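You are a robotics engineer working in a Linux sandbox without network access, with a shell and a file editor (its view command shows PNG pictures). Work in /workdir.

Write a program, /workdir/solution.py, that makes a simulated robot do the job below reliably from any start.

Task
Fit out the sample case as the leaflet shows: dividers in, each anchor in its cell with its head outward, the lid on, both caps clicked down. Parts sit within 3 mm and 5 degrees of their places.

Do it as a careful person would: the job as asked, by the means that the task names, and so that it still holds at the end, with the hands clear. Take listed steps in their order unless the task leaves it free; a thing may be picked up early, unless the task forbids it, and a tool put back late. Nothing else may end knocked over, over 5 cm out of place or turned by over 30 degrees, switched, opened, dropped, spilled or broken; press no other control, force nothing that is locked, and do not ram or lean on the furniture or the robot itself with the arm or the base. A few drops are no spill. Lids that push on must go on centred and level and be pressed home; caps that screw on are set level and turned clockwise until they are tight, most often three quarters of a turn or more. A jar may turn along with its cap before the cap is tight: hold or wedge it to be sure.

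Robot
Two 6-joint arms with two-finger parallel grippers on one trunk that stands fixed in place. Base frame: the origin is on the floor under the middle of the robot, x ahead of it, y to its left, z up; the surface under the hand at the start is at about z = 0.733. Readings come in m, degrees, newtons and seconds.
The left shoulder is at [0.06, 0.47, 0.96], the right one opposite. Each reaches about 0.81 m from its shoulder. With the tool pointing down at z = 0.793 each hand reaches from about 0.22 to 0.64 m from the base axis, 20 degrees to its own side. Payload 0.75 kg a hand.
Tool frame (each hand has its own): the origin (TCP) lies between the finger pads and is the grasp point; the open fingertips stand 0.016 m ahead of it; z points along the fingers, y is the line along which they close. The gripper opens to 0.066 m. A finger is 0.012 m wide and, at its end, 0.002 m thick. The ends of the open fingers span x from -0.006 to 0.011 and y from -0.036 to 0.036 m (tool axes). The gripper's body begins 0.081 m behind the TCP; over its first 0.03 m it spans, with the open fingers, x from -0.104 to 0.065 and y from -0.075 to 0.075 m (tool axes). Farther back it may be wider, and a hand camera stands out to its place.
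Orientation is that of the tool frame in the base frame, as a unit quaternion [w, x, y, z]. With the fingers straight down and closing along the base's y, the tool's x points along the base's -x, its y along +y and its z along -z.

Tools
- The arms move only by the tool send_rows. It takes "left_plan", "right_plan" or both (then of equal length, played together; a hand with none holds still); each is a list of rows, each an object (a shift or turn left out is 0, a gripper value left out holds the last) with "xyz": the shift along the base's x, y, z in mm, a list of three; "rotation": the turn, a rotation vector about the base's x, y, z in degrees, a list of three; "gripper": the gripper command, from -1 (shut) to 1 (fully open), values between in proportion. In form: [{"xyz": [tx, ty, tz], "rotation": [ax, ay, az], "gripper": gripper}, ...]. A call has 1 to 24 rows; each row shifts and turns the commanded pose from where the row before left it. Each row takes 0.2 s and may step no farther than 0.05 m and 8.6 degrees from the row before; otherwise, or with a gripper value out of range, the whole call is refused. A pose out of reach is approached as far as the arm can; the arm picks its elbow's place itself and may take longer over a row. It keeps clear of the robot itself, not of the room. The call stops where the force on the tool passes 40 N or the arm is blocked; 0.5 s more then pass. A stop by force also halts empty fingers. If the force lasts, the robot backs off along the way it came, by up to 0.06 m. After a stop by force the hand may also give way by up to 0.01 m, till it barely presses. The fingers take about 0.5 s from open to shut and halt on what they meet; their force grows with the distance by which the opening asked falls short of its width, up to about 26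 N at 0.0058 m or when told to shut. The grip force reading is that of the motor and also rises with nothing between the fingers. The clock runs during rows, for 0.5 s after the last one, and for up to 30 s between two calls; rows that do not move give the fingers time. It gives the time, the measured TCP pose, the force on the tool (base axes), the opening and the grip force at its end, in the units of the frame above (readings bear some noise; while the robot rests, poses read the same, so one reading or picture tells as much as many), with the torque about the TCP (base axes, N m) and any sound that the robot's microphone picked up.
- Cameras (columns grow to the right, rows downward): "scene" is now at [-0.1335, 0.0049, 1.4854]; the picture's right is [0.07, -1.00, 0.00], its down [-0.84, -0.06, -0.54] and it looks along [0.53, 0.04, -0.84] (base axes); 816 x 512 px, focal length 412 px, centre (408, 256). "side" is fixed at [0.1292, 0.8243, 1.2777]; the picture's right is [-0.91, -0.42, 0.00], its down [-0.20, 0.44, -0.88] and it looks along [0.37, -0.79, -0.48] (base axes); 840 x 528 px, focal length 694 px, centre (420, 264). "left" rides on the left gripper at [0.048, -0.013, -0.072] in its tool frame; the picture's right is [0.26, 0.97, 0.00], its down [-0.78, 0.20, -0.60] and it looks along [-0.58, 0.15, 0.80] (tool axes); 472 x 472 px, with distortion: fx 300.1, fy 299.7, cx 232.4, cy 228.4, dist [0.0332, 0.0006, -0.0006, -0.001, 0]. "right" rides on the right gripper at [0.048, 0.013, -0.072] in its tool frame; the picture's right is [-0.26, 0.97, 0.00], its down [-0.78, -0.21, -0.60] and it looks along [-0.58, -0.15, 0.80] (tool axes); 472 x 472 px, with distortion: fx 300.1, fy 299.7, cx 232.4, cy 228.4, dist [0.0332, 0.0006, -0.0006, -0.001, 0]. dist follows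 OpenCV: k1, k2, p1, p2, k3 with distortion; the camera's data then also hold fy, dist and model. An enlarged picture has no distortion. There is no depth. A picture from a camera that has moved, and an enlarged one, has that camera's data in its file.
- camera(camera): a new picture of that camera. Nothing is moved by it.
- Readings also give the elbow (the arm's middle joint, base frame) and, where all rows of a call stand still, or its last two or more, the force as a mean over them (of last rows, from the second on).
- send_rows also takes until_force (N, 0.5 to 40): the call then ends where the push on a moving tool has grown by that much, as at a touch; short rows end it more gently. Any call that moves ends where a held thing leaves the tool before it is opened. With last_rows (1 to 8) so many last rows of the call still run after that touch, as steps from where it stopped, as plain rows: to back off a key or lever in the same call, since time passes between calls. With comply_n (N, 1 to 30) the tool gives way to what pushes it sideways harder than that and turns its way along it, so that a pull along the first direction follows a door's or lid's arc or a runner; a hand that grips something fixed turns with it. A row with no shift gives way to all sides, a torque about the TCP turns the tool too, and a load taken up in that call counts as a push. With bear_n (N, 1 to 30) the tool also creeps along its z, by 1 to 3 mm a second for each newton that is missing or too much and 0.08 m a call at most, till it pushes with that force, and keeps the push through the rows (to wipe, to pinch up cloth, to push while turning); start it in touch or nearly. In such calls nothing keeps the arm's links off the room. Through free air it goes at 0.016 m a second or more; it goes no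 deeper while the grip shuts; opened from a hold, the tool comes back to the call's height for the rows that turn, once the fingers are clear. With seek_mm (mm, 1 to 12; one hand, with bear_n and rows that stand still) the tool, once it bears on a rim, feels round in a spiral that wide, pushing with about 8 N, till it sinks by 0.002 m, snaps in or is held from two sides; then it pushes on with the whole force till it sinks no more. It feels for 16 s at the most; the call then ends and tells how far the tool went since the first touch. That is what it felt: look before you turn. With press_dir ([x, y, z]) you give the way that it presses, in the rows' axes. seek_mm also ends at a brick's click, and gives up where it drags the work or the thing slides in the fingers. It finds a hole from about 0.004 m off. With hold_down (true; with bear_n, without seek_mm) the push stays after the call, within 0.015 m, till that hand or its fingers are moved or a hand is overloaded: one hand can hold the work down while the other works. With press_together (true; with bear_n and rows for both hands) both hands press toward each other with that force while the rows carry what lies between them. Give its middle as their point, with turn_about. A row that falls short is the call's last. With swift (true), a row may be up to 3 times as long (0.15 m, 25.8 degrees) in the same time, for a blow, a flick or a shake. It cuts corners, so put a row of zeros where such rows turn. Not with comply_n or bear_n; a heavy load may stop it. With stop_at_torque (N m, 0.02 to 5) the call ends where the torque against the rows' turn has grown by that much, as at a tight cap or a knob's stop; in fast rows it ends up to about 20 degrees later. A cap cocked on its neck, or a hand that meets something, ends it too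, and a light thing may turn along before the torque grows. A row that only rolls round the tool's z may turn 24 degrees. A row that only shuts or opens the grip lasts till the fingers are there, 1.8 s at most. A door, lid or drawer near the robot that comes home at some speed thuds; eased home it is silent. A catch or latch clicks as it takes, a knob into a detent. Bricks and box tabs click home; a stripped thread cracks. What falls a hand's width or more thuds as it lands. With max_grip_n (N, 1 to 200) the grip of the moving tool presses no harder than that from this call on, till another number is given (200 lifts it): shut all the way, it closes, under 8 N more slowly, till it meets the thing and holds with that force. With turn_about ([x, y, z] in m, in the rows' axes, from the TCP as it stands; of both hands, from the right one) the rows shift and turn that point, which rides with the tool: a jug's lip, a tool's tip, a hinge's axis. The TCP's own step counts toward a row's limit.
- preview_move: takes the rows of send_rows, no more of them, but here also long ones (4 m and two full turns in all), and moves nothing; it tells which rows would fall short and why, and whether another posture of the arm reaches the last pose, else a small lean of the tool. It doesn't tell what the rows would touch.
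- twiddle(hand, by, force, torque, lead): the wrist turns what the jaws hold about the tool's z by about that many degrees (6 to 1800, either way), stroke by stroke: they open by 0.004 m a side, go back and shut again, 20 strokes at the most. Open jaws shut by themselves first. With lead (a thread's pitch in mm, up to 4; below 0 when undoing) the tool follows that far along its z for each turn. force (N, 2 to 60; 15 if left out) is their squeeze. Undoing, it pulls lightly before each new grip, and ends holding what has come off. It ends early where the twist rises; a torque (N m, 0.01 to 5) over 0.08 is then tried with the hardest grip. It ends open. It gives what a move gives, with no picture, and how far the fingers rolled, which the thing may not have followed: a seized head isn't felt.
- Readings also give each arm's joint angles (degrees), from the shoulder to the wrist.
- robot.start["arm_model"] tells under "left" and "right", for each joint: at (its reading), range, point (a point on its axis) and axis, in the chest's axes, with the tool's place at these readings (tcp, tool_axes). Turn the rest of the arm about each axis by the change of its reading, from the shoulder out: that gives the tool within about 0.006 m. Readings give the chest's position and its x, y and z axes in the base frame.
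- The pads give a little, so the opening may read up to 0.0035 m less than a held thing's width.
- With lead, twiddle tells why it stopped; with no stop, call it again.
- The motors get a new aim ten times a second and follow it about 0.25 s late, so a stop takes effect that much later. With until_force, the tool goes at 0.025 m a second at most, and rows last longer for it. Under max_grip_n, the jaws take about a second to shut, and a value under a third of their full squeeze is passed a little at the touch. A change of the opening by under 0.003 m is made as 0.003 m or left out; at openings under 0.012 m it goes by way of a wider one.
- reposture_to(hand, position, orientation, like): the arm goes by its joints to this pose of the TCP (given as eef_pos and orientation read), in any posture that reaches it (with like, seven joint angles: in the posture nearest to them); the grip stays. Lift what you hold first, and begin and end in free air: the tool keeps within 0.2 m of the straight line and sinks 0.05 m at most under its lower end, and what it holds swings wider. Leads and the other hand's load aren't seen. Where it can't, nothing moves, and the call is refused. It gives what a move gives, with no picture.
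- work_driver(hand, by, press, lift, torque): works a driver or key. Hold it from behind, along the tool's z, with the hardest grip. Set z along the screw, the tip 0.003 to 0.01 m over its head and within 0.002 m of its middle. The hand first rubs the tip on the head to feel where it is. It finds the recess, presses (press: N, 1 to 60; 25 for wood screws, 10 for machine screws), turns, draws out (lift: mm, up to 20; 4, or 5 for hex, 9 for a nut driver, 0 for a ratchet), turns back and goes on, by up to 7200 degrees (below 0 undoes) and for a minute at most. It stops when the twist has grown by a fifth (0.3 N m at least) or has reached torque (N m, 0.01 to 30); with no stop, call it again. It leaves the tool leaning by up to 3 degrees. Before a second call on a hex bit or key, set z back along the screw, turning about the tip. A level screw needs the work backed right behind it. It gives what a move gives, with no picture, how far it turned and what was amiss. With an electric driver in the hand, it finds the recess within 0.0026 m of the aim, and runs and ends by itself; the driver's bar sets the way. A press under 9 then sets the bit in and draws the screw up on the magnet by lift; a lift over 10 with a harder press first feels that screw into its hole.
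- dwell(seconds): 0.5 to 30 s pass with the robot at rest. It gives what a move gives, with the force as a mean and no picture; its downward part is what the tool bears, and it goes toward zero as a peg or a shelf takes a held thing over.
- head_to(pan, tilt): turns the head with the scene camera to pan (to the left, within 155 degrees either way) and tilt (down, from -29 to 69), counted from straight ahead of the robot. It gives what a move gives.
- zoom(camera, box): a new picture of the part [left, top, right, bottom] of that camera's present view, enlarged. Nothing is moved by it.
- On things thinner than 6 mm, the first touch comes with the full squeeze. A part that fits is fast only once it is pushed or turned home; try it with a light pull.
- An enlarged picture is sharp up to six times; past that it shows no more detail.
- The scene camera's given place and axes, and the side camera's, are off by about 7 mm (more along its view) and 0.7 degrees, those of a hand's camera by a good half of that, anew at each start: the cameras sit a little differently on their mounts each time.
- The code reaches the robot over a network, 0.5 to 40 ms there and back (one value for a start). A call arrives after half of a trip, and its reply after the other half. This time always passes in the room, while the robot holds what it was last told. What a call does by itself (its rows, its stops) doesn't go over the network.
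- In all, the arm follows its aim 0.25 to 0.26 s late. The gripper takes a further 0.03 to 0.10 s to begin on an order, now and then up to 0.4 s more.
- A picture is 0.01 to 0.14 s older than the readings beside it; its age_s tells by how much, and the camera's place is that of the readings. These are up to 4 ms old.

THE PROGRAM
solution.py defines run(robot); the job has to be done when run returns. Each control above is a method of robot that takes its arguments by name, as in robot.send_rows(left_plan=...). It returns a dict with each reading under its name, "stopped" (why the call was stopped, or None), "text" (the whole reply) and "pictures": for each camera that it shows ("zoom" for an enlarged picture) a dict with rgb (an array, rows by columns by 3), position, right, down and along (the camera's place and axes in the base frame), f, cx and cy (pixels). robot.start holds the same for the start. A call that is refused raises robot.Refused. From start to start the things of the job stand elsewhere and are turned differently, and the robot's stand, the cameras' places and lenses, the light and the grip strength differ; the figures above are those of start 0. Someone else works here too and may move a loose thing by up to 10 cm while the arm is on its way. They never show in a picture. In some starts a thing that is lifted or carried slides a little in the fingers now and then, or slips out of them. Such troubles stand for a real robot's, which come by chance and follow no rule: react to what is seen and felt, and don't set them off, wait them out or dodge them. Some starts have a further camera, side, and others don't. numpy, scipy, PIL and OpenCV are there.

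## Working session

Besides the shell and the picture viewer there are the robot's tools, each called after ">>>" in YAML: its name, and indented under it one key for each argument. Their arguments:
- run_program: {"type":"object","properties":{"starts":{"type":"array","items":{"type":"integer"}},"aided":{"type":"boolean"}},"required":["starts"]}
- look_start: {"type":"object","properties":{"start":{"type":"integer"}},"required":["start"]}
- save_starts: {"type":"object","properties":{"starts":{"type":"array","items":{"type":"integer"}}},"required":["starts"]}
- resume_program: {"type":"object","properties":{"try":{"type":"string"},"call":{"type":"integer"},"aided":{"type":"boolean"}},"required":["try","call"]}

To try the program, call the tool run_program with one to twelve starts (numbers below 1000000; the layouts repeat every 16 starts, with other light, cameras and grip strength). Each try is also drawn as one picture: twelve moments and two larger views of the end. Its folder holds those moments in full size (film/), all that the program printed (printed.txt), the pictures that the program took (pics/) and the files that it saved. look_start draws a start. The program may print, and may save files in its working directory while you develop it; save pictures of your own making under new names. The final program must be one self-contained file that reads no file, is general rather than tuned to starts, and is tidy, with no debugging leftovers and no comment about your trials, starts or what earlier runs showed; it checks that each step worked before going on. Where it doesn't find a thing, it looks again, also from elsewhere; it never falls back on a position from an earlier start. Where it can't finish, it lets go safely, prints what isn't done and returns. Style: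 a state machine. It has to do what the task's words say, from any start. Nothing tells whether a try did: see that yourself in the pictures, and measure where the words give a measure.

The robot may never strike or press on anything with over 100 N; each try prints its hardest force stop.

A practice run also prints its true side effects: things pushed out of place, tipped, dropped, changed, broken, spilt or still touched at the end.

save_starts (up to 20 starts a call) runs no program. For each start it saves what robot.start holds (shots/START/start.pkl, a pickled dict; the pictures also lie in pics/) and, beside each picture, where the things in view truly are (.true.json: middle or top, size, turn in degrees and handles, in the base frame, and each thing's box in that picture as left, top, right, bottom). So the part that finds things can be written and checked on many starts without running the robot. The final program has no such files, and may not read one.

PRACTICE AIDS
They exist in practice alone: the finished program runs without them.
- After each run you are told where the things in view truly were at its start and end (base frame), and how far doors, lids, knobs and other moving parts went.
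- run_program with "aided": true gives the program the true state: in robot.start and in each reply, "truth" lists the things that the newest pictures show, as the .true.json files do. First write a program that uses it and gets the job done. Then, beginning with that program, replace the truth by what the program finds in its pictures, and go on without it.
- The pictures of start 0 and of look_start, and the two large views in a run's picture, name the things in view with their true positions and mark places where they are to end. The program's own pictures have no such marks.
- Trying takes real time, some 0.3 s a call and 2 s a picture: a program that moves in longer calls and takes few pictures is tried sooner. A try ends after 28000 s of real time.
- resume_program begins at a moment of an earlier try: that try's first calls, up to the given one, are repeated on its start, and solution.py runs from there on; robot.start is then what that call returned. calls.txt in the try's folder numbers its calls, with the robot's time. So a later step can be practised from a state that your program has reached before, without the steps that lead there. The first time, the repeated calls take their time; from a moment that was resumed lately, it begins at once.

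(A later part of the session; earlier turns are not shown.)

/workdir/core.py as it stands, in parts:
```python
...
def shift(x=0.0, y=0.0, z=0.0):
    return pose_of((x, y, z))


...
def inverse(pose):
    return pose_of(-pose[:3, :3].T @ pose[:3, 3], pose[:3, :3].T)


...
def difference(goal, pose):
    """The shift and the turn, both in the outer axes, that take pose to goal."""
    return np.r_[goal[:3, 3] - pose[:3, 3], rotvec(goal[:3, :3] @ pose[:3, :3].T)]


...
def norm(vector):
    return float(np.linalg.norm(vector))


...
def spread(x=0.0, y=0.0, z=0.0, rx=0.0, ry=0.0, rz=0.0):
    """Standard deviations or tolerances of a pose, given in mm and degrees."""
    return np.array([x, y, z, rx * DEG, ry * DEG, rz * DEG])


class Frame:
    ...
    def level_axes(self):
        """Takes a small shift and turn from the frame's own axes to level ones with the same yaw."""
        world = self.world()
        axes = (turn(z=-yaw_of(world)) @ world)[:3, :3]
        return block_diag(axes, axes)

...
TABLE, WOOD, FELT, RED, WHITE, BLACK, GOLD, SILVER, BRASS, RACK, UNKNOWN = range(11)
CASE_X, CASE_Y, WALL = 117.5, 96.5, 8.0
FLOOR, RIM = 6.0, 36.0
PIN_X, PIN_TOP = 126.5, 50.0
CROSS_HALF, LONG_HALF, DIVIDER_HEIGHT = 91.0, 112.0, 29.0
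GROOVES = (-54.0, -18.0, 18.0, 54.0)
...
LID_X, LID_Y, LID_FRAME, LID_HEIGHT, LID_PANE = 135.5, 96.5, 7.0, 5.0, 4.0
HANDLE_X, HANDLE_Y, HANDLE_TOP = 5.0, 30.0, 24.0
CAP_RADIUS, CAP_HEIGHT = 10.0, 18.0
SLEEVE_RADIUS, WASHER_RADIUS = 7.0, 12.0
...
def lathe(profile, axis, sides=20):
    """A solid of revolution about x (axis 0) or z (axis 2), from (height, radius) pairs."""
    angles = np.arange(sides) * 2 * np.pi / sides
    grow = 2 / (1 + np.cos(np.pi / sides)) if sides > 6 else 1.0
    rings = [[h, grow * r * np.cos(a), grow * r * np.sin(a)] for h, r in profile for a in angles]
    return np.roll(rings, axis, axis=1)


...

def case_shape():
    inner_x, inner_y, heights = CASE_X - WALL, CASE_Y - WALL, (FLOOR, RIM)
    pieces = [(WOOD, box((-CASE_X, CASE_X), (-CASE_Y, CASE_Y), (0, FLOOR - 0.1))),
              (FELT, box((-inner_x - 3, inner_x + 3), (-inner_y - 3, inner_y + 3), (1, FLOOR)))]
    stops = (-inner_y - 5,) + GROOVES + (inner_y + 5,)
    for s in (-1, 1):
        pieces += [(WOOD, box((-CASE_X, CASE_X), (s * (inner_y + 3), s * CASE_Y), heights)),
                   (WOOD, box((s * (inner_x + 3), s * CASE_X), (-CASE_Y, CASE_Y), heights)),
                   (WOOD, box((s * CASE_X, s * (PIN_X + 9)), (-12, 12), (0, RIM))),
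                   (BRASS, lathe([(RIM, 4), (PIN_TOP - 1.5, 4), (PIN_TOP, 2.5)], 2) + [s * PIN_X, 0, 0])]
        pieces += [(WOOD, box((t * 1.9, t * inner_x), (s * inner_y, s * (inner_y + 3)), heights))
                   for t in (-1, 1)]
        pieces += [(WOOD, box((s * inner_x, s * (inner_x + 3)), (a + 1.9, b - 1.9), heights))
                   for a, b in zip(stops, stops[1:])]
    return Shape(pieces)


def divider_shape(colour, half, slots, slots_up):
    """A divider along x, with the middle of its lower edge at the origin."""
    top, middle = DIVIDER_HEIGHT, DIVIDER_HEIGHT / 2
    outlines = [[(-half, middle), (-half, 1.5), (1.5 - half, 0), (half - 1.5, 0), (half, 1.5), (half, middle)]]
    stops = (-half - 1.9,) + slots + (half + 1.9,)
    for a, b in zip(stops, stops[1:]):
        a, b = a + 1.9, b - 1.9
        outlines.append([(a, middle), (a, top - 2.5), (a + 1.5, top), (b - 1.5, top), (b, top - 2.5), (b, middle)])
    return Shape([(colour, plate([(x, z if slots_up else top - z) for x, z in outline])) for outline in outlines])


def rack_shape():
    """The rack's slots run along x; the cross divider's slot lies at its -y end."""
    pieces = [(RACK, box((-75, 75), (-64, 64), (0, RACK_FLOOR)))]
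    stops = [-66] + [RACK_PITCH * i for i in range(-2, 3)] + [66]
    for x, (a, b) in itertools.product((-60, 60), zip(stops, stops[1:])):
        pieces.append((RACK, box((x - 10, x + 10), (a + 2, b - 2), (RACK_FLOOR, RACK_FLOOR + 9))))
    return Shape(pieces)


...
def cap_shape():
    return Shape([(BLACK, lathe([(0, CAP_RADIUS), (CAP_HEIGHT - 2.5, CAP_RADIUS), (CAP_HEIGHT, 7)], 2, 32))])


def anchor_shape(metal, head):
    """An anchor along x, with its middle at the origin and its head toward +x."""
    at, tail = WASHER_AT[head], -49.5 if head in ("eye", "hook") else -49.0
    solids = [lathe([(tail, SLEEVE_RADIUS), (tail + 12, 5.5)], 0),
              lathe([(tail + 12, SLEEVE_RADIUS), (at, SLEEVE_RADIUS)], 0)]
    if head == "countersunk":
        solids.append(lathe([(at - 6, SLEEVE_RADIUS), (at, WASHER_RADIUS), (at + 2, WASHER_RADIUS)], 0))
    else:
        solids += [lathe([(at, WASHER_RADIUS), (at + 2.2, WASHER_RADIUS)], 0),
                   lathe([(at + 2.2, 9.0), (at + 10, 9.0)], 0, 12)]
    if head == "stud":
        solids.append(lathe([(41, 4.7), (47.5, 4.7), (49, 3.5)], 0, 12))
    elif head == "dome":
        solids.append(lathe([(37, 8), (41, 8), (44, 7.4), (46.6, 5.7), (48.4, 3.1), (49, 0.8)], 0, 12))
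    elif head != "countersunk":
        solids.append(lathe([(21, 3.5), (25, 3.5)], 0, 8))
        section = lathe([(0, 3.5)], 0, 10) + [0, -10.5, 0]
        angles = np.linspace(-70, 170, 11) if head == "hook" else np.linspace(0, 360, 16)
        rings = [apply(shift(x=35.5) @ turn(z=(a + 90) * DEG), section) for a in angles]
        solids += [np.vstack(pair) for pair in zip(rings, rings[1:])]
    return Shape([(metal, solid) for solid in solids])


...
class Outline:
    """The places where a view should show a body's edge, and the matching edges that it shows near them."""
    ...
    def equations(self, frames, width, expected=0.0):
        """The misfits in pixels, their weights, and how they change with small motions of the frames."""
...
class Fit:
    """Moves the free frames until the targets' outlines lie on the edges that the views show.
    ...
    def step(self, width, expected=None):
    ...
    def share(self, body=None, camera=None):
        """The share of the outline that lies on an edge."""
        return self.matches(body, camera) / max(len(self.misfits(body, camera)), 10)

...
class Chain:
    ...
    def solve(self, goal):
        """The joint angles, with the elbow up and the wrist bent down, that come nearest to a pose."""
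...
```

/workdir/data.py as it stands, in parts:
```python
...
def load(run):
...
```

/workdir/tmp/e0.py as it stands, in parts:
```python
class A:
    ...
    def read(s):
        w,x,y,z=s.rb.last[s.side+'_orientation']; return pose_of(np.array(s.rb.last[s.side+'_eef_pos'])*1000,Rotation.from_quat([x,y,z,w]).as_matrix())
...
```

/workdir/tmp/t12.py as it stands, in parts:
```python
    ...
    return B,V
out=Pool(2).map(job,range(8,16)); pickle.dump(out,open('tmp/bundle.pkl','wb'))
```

View /workdir/tmp/a.png

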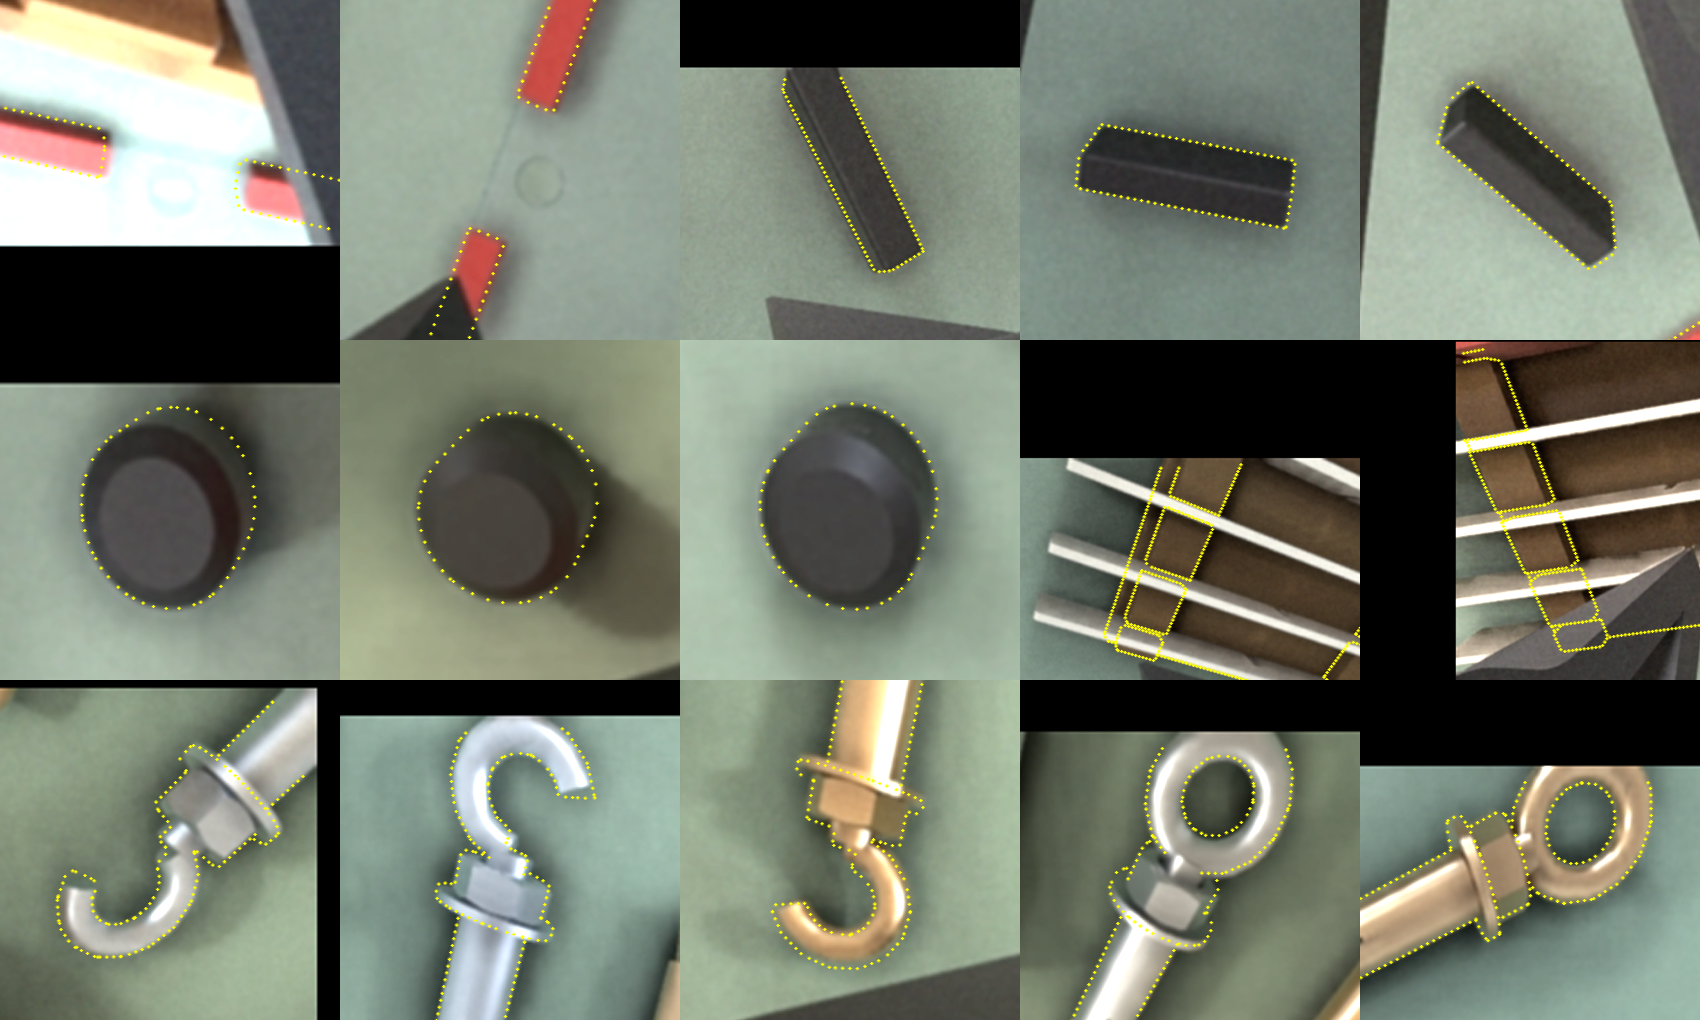

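```bash
cd /workdir && export OMP_NUM_THREADS=1 && cat > tmp/t14.py <<'E'
import sys,time,pickle; sys.path.insert(0,'.')
from core import *; import core
from multiprocessing import Pool
out=pickle.load(open('tmp/bundle.pkl','rb'))
src=open('src/10_head.py').read()+open('src/20_models.py').read()
src=src.replace('-49.5 if head in ("eye", "hook") else -49.0','TAIL_R if head in ("eye", "hook") else TAIL').replace('WASHER_AT[head], T','globals()["W_"+head], T').replace('shift(x=35.5)','shift(x=RING_X)').replace('[0, -10.5, 0]','[0, -RING_R, 0]').replace('lathe([(0, 3.5)], 0, 10)','lathe([(0, RING_T)], 0, 10)').replace('np.linspace(-70, 170, 11)','np.linspace(A0*5, 170, 11)').replace('(-75, 75), (-64, 64)','(-RX, RX), (-RY, RY)').replace('t * 14,','t * GAP,').replace('CAP_HEIGHT - 2.5','CAP_HEIGHT - CH')
P0=dict(TAIL_R=-49.5,TAIL=-49,W_eye=11.5,W_hook=11.5,W_dome=27,W_stud=31,W_countersunk=47,RING_X=35.5,RING_R=10.5,RING_T=3.5,A0=-13,RX=75,RY=64,GAP=14,CH=2.5,LID_X=135.5,LID_Y=96.5,LID_FRAME=7,LID_HEIGHT=5,LID_PANE=4,HANDLE_X=5,HANDLE_Y=30,HANDLE_TOP=24,CAP_RADIUS=10,CAP_HEIGHT=18,SLEEVE_RADIUS=7,WASHER_RADIUS=12,CASE_Y=96.5,WALL=8,RIM=36,FLOOR=6,PIN_X=126.5,PIN_TOP=50,DIVIDER_HEIGHT=29,LONG_HALF=112,CROSS_HALF=91)
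G={}; exec(src,G); RealShape=G['Shape']
def shape_for(n,P,real=True):
    G.update(P); G['Shape']=RealShape if real else (lambda pcs:np.vstack([c for _,c in pcs]))
    if 'case' in n: return G['case_shape']()
    if 'anchor' in n: m,h,_=n.split(); return G['anchor_shape'](GOLD if m=='gold' else SILVER,h)
    if 'divider' in n: return G['divider_shape'](RED,P['CROSS_HALF'],GROOVES,True) if 'red' in n else G['divider_shape'](WHITE,P['LONG_HALF'],(0.,),False)
    return G[n+'_shape']()
names=sorted({b.name for B,V in out for b in B}); K=list(P0); P=dict(P0); n=len(K)
for it in range(4):
    S={m:shape_for(m,P) for m in names}; D={m:np.array([(shape_for(m,{**P,k:P[k]+.01},False)-S[m].points)/.01 for k in K]) for m in names}
    H=np.eye(n)*1.; g=-np.array([P[k]-P0[k] for k in K],float); sh=[]
    for B,V in out:
        for b in B:
            b.shape=S[b.name]
            if not hasattr(b,'p0'): b.p0=b.pose
        free={b:(spread(.35,.35,0,0,0,.35) if b.name not in('lid','cap','rack') else spread(3,3,0,0,0,1)) for b in B}; free[V[0].camera]=spread(5,5,5,1,1,1)
        for v in V[6:]: free[v.camera.parent]=spread(5,5,5,1,1,1)
        for v in V: v.rgb=np.float32(v.rgb)
        f=Fit.__new__(Fit); f.frames=list(free); f.before=[getattr(fr,'p0',fr.pose) for fr in f.frames]
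        f.stiffness=block_diag(*[fr.level_axes().T@np.diag(1/np.maximum(free[fr],1e-5)**2)@fr.level_axes() for fr in f.frames])
        f.outlines=[o for o in (Outline(v,b,B+getattr(v,'F',[]),6) for v in V for b in B) if o.count>=4]
        for w in (.4,.25,.1): f.step(w)
        m=6*len(free); A=np.zeros((n+m,n+m)); A[n:,n:]=f.stiffness; r=np.zeros(n+m); r[n:]=-f.stiffness@np.concatenate([difference(inverse(b)@fr.pose,np.eye(4)) for fr,b in zip(f.frames,f.before)])
        for o in f.outlines:
            mis,w,rows=o.equations(f.frames,1.5); i=6*f.frames.index(o.body); s=o.body.shape
            a,b=s.points[s.edges[:,0]],s.points[s.edges[:,1]]; t=np.clip(np.einsum('pek,ek->pe',o.points[:,None]-a,b-a)/np.sum((b-a)**2,1),0,1)
            e=np.linalg.norm(a+t[...,None]*(b-a)-o.points[:,None],axis=2).argmin(1); t=t[np.arange(len(e)),e][:,None]; d=D[o.body.name]
            R=np.hstack([np.einsum('kpi,pi->pk',d[:,s.edges[e,0]]*(1-t)+d[:,s.edges[e,1]]*t,rows[:,i:i+3]),rows]); A+=R.T@(R*w[:,None]); r+=R.T@(w*mis)
        X=np.linalg.solve(A[n:,n:],A[n:,:n]); H+=A[:n,:n]-A[:n,n:]@X; g+=r[:n]-X.T@r[n:]; sh.append(f.share())
        for v in V: v.rgb=np.uint8(v.rgb)
    dx=np.linalg.solve(H,g); P={k:P[k]+d for k,d in zip(K,dx)}; print(np.round(sh,2))
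print({k:round(float(v),2) for k,v in P.items()}); print(np.sqrt(np.diag(np.linalg.inv(H))).round(2))
print([ (inverse(B[1].pose)@B[2].pose)[:2,3].round(1) for B,V in out])
E
time python tmp/t14.py
```

```text
[0.87 0.89 0.88 0.83 0.88 0.9  0.85 0.91]
[0.89 0.91 0.9  0.84 0.9  0.91 0.88 0.92]
[0.9  0.91 0.9  0.84 0.9  0.91 0.87 0.93]
[0.9  0.92 0.9  0.85 0.9  0.91 0.88 0.93]
{'TAIL_R': -49.39, 'TAIL': -48.83, 'W_eye': 10.34, 'W_hook': 10.37, 'W_dome': 26.99, 'W_stud': 30.73, 'W_countersunk': 46.98, 'RING_X': 34.59, 'RING_R': 10.45, 'RING_T': 3.08, 'A0': -11.99, 'RX': 74.76, 'RY': 63.8, 'GAP': 14.35, 'CH': 2.79, 'LID_X': 135.52, 'LID_Y': 96.55, 'LID_FRAME': 7.77, 'LID_HEIGHT': 3.66, 'LID_PANE': 3.92, 'HANDLE_X': 5.51, 'HANDLE_Y': 29.4, 'HANDLE_TOP': 22.31, 'CAP_RADIUS': 9.85, 'CAP_HEIGHT': 17.33, 'SLEEVE_RADIUS': 6.81, 'WASHER_RADIUS': 11.71, 'CASE_Y': 96.31, 'WALL': 8.07, 'RIM': 35.56, 'FLOOR': 5.99, 'PIN_X': 126.12, 'PIN_TOP': 48.98, 'DIVIDER_HEIGHT': 28.94, 'LONG_HALF': 111.79, 'CROSS_HALF': 90.73}
[0.07 0.07 0.1  0.08 0.1  0.08 0.09 0.07 0.02 0.02 0.09 0.06 0.03 0.08
 0.33 0.04 0.04 0.03 0.05 0.14 0.05 0.08 0.12 0.04 0.31 0.01 0.03 0.03
 0.02 0.04 0.06 0.03 0.1  0.03 0.05 0.1 ]
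[array([ 0.1, 52.2]), array([-0.2, 52. ]), array([-0.5, 51.8]), array([-0. , 51.9]), array([-0. , 52.2]), array([-0.1, 52.3]), array([-0.3, 51.9]), array([-0. , 51.9])]
real	0m26.863s
user	0m26.488s
sys	0m0.368s
```

```bash
cd /workdir && ls && cat build.sh dev.py && cat src/10_head.py src/20_models.py
```

```text
build.sh
core.py
data.py
dev.py
explib.py
kin.py
mont.py
pics
plot.py
runs
shots
solution.py
src
start0
tmp
viz.py
#!/bin/bash
cd /workdir; cat src/[0-9]*.py > core.py
if [ "$1" = dev ]; then cat core.py dev.py $2 > solution.py; elif [ "$1" = final ]; then cp core.py solution.py; fi

# ------------------------------------------------------------------------------- development only
import pickle as _pk, time as _time, io as _io, traceback as _tb, builtins as _bi
np.set_printoptions(precision=2, suppress=True, linewidth=220)
class Log:
    def __init__(s, robot):
        s.r = robot; s.log = [('start', {}, s.strip(robot.start))]; s.start = robot.start; s.Refused = robot.Refused; s.last = robot.start; s.tag = ''; s.npic = 0
    def strip(s, r):
        o = {k: v for k, v in r.items() if k != 'pictures'}
        o['pictures'] = {c: {k: v for k, v in p.items() if k != 'rgb'} for c, p in r.get('pictures', {}).items()}
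        return o
    def __getattr__(s, n):
        def f(**k):
            t = _time.time()
            r = getattr(s.r, n)(**k)
            for p in r.get('pictures', {}).values(): p['index'] = s.npic; s.npic += 1
            o = s.strip(r); o['wall'] = _time.time() - t; o['tag'] = s.tag
            s.log.append((n, k, o))
            if 'left_eef_pos' in r: s.last = r
            if 'truth' in r: s.truth = r['truth']
            return r
        return f
    def save(s): _pk.dump(s.log, open('log.pkl', 'wb'))
_real_run = globals().get('run')
def run(robot):
    global RB
    RB = Log(robot)
    try: (globals().get('main') or _real_run)(RB)
    except Exception: _tb.print_exc(file=__import__('sys').stdout); RB.save(); raise
    RB.save(); print('\n' * 3 + ' ' * 2500)
"""Fits out the anchor sample case: dividers, anchors, lid and caps.

Every part has a small solid model. Its outline is fitted to the camera pictures, which gives the poses of
the parts and of the hands in one table-level frame. The soft arms are steered by those poses.
Lengths are in mm; angles are in radians unless a name or docstring says degrees.
"""
import itertools

import cv2
import numpy as np
from scipy.linalg import block_diag
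from scipy.optimize import linear_sum_assignment
from scipy.spatial import ConvexHull
from scipy.spatial.transform import Rotation

# ---------------------------------------------------------------------------------------------- poses

DEG = np.pi / 180
UP = np.array([0.0, 0.0, 1.0])


def pose_of(position=(0, 0, 0), axes=None):
    pose = np.eye(4)
    pose[:3, 3] = position
    if axes is not None:
        pose[:3, :3] = axes
    return pose


def shift(x=0.0, y=0.0, z=0.0):
    return pose_of((x, y, z))


def rotation(vector):
    return cv2.Rodrigues(np.array(vector, float))[0]


def turn(x=0.0, y=0.0, z=0.0):
    return pose_of(axes=rotation((x, y, z)))


def rotvec(axes):
    return Rotation.from_matrix(axes[:3, :3]).as_rotvec()


def inverse(pose):
    return pose_of(-pose[:3, :3].T @ pose[:3, 3], pose[:3, :3].T)


def apply(pose, points):
    return np.asarray(points, float) @ pose[:3, :3].T + pose[:3, 3]


def difference(goal, pose):
    """The shift and the turn, both in the outer axes, that take pose to goal."""
    return np.r_[goal[:3, 3] - pose[:3, 3], rotvec(goal[:3, :3] @ pose[:3, :3].T)]


def moved(pose, step):
    """The counterpart of difference: moved(pose, difference(goal, pose)) is goal."""
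    return pose_of(pose[:3, 3] + step[:3], rotation(step[3:]) @ pose[:3, :3])


def raised(pose, height):
    return shift(z=height) @ pose


def bearing(vector):
    return np.arctan2(vector[1], vector[0])


def yaw_of(pose):
    return bearing(pose[:2, 0])


def wrap(angle):
    return (angle + np.pi) % (2 * np.pi) - np.pi


def norm(vector):
    return float(np.linalg.norm(vector))


def unit(vector):
    return np.asarray(vector, float) / max(norm(vector), 1e-12)


def spread(x=0.0, y=0.0, z=0.0, rx=0.0, ry=0.0, rz=0.0):
    """Standard deviations or tolerances of a pose, given in mm and degrees."""
    return np.array([x, y, z, rx * DEG, ry * DEG, rz * DEG])


class Frame:
    """A pose that is counted from a parent frame, or from the table if it has none."""

    def __init__(self, pose=None, parent=None):
        self.pose = np.eye(4) if pose is None else pose
        self.parent = parent

    def world(self):
        return self.pose if self.parent is None else self.parent.world() @ self.pose

    def place(self, world, parent=None):
        self.parent = parent
        self.pose = world if parent is None else inverse(parent.world()) @ world

    def level_axes(self):
        """Takes a small shift and turn from the frame's own axes to level ones with the same yaw."""
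        world = self.world()
        axes = (turn(z=-yaw_of(world)) @ world)[:3, :3]
        return block_diag(axes, axes)

    def lineage(self):
        return [self] + ([] if self.parent is None else self.parent.lineage())


# --------------------------------------------------------------------------------------------- models

TABLE, WOOD, FELT, RED, WHITE, BLACK, GOLD, SILVER, BRASS, RACK, UNKNOWN = range(11)

CASE_X, CASE_Y, WALL = 117.5, 96.5, 8.0
FLOOR, RIM = 6.0, 36.0
PIN_X, PIN_TOP = 126.5, 50.0
CROSS_HALF, LONG_HALF, DIVIDER_HEIGHT = 91.0, 112.0, 29.0
GROOVES = (-54.0, -18.0, 18.0, 54.0)
RACK_PITCH, RACK_FLOOR = 26.0, 9.0
LID_X, LID_Y, LID_FRAME, LID_HEIGHT, LID_PANE = 135.5, 96.5, 7.0, 5.0, 4.0
HANDLE_X, HANDLE_Y, HANDLE_TOP = 5.0, 30.0, 24.0
CAP_RADIUS, CAP_HEIGHT = 10.0, 18.0
SLEEVE_RADIUS, WASHER_RADIUS = 7.0, 12.0
FINGERTIP = 16.0

# The leaflet's plan, seen from the labelled side: x to the right, y to the back.
CELL_X = {GOLD: -55.5, SILVER: 55.5}
CELL_Y = {"eye": 72.0, "hook": 36.0, "dome": 0.0, "stud": -36.0, "countersunk": -72.0}
METAL_NAME = {GOLD: "gold", SILVER: "silver"}
WASHER_AT = {"eye": 11.5, "hook": 11.5, "dome": 27.0, "stud": 31.0, "countersunk": 47.0}


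class Shape:
    """A union of convex pieces, each given as (colour, corner points)."""

    def __init__(self, pieces):
        points, planes, edges, first_plane, middles = [], [], [], [], []
        for number, (_, corners) in enumerate(pieces):
            hull = ConvexHull(corners)
            _, first, face = np.unique(hull.equations.round(4) + 0.0, axis=0, return_index=True,
                                       return_inverse=True)
            face = face.ravel() + len(planes)
            for here, corner in itertools.product(range(len(face)), range(3)):
                there = hull.neighbors[here, corner]
                if here < there and face[here] != face[there]:
                    ends = np.delete(hull.simplices[here], corner) + len(points)
                    edges.append([*ends, face[here], face[there], number])
            first_plane.append(len(planes))
            planes.extend(hull.equations[first])
            points.extend(corners)
            middles.append(np.mean(corners, axis=0))
        self.points, self.planes, self.edges = np.array(points, float), np.array(planes), np.array(edges)
        self.first_plane, self.middles = np.array(first_plane), np.array(middles)
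        self.colours = np.array([colour for colour, _ in pieces])
        self.pieces = [np.array(corners, float) for _, corners in pieces]
        self.low, self.high = self.points.min(axis=0), self.points.max(axis=0)

    def hit(self, origin, rays):
        """How far along each ray the shape is met (inf if it isn't), and the colour there."""
        depth, colour = np.full(len(rays), np.inf), np.zeros(len(rays), int)
        rays = np.where(np.abs(rays) < 1e-9, 1e-9, rays)
        a, b = (self.low - origin) / rays, (self.high - origin) / rays
        near = np.flatnonzero(np.minimum(a, b).max(axis=1) <= np.maximum(a, b).min(axis=1))
        if len(near):
            rate = (rays[near] @ self.planes[:, :3].T + 1e-12).astype(np.float32)
            reach = -(self.planes[:, :3] @ origin + self.planes[:, 3]).astype(np.float32) / rate
            enter = np.maximum.reduceat(np.where(rate < 0, reach, -np.inf), self.first_plane, axis=1)
            leave = np.minimum.reduceat(np.where(rate > 0, reach, np.inf), self.first_plane, axis=1)
            enter[(enter > leave) | (enter < 1.0)] = np.inf
            depth[near], colour[near] = enter.min(axis=1), self.colours[enter.argmin(axis=1)]
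        return depth, colour


class Body(Frame):
    """A thing with a shape."""

    def __init__(self, name, shape, pose=None, parent=None):
        super().__init__(pose, parent)
        self.name, self.shape = name, shape


def box(xs, ys, zs):
    return np.array(list(itertools.product(xs, ys, zs)), float)


def lathe(profile, axis, sides=20):
    """A solid of revolution about x (axis 0) or z (axis 2), from (height, radius) pairs."""
    angles = np.arange(sides) * 2 * np.pi / sides
    grow = 2 / (1 + np.cos(np.pi / sides)) if sides > 6 else 1.0
    rings = [[h, grow * r * np.cos(a), grow * r * np.sin(a)] for h, r in profile for a in angles]
    return np.roll(rings, axis, axis=1)


def plate(outline):
    return np.array([[x, y, z] for x, z in outline for y in (-1.5, 1.5)], float)


def case_shape():
    inner_x, inner_y, heights = CASE_X - WALL, CASE_Y - WALL, (FLOOR, RIM)
    pieces = [(WOOD, box((-CASE_X, CASE_X), (-CASE_Y, CASE_Y), (0, FLOOR - 0.1))),
              (FELT, box((-inner_x - 3, inner_x + 3), (-inner_y - 3, inner_y + 3), (1, FLOOR)))]
    stops = (-inner_y - 5,) + GROOVES + (inner_y + 5,)
    for s in (-1, 1):
        pieces += [(WOOD, box((-CASE_X, CASE_X), (s * (inner_y + 3), s * CASE_Y), heights)),
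                   (WOOD, box((s * (inner_x + 3), s * CASE_X), (-CASE_Y, CASE_Y), heights)),
                   (WOOD, box((s * CASE_X, s * (PIN_X + 9)), (-12, 12), (0, RIM))),
                   (BRASS, lathe([(RIM, 4), (PIN_TOP - 1.5, 4), (PIN_TOP, 2.5)], 2) + [s * PIN_X, 0, 0])]
        pieces += [(WOOD, box((t * 1.9, t * inner_x), (s * inner_y, s * (inner_y + 3)), heights))
                   for t in (-1, 1)]
        pieces += [(WOOD, box((s * inner_x, s * (inner_x + 3)), (a + 1.9, b - 1.9), heights))
                   for a, b in zip(stops, stops[1:])]
    return Shape(pieces)


def divider_shape(colour, half, slots, slots_up):
    """A divider along x, with the middle of its lower edge at the origin."""
    top, middle = DIVIDER_HEIGHT, DIVIDER_HEIGHT / 2
    outlines = [[(-half, middle), (-half, 1.5), (1.5 - half, 0), (half - 1.5, 0), (half, 1.5), (half, middle)]]
    stops = (-half - 1.9,) + slots + (half + 1.9,)
    for a, b in zip(stops, stops[1:]):
        a, b = a + 1.9, b - 1.9
        outlines.append([(a, middle), (a, top - 2.5), (a + 1.5, top), (b - 1.5, top), (b, top - 2.5), (b, middle)])
    return Shape([(colour, plate([(x, z if slots_up else top - z) for x, z in outline])) for outline in outlines])


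def rack_shape():
    """The rack's slots run along x; the cross divider's slot lies at its -y end."""
    pieces = [(RACK, box((-75, 75), (-64, 64), (0, RACK_FLOOR)))]
    stops = [-66] + [RACK_PITCH * i for i in range(-2, 3)] + [66]
    for x, (a, b) in itertools.product((-60, 60), zip(stops, stops[1:])):
        pieces.append((RACK, box((x - 10, x + 10), (a + 2, b - 2), (RACK_FLOOR, RACK_FLOOR + 9))))
    return Shape(pieces)


def lid_shape():
    pieces = [(BLACK, box((-HANDLE_X, HANDLE_X), (-HANDLE_Y, HANDLE_Y), (LID_PANE, HANDLE_TOP)))]
    for s in (-1, 1):
        pieces.append((RED, box((-LID_X, LID_X), (s * (LID_Y - LID_FRAME), s * LID_Y), (0, LID_HEIGHT))))
        pieces += [(RED, box((s * (LID_X - LID_FRAME), s * LID_X), (t * 14, t * LID_Y), (0, LID_HEIGHT)))
                   for t in (-1, 1)]
    return Shape(pieces)


def cap_shape():
    return Shape([(BLACK, lathe([(0, CAP_RADIUS), (CAP_HEIGHT - 2.5, CAP_RADIUS), (CAP_HEIGHT, 7)], 2, 32))])


def anchor_shape(metal, head):
    """An anchor along x, with its middle at the origin and its head toward +x."""
    at, tail = WASHER_AT[head], -49.5 if head in ("eye", "hook") else -49.0
    solids = [lathe([(tail, SLEEVE_RADIUS), (tail + 12, 5.5)], 0),
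              lathe([(tail + 12, SLEEVE_RADIUS), (at, SLEEVE_RADIUS)], 0)]
    if head == "countersunk":
        solids.append(lathe([(at - 6, SLEEVE_RADIUS), (at, WASHER_RADIUS), (at + 2, WASHER_RADIUS)], 0))
    else:
        solids += [lathe([(at, WASHER_RADIUS), (at + 2.2, WASHER_RADIUS)], 0),
                   lathe([(at + 2.2, 9.0), (at + 10, 9.0)], 0, 12)]
    if head == "stud":
        solids.append(lathe([(41, 4.7), (47.5, 4.7), (49, 3.5)], 0, 12))
    elif head == "dome":
        solids.append(lathe([(37, 8), (41, 8), (44, 7.4), (46.6, 5.7), (48.4, 3.1), (49, 0.8)], 0, 12))
    elif head != "countersunk":
        solids.append(lathe([(21, 3.5), (25, 3.5)], 0, 8))
        section = lathe([(0, 3.5)], 0, 10) + [0, -10.5, 0]
        angles = np.linspace(-70, 170, 11) if head == "hook" else np.linspace(0, 360, 16)
        rings = [apply(shift(x=35.5) @ turn(z=(a + 90) * DEG), section) for a in angles]
        solids += [np.vstack(pair) for pair in zip(rings, rings[1:])]
    return Shape([(metal, solid) for solid in solids])


def lying_anchor(head):
    """The pose of an anchor that rests on its tail and its washer, over the spot under its middle."""
    slope = (WASHER_RADIUS - SLEEVE_RADIUS) / (WASHER_AT[head] + 49)
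    return shift(z=SLEEVE_RADIUS + 49 * slope) @ turn(y=-np.arctan(slope))


def finger_shape(side, colour, margin=0.0):
    """A finger in the tool's axes, with the inner edge of its tip at y = 0."""
    sections = [(-margin, 0.5, 10.4, 0.0, 2.0), (52, -18.3, 20.8, 5.2, 24.6)]
    if margin:
        sections += [(62, -31, 26, 6.0, 31), (80, -31, 26, 7.5, 31)]
    return Shape([(colour, np.vstack([box((x0 - margin, x1 + margin), (side * (y0 - margin), side * (y1 + margin)),
                                          [FINGERTIP - h]) for h, x0, x1, y0, y1 in sections]))])


def palm_shape():
    return Shape([(UNKNOWN, box((-22, 22), (-78, 78), (-95, -66))),
                  (UNKNOWN, box((-38, 38), (-30, 30), (-225, -90))),
                  (UNKNOWN, box((-118, -30), (-24, 24), (-132, -86)))])
```

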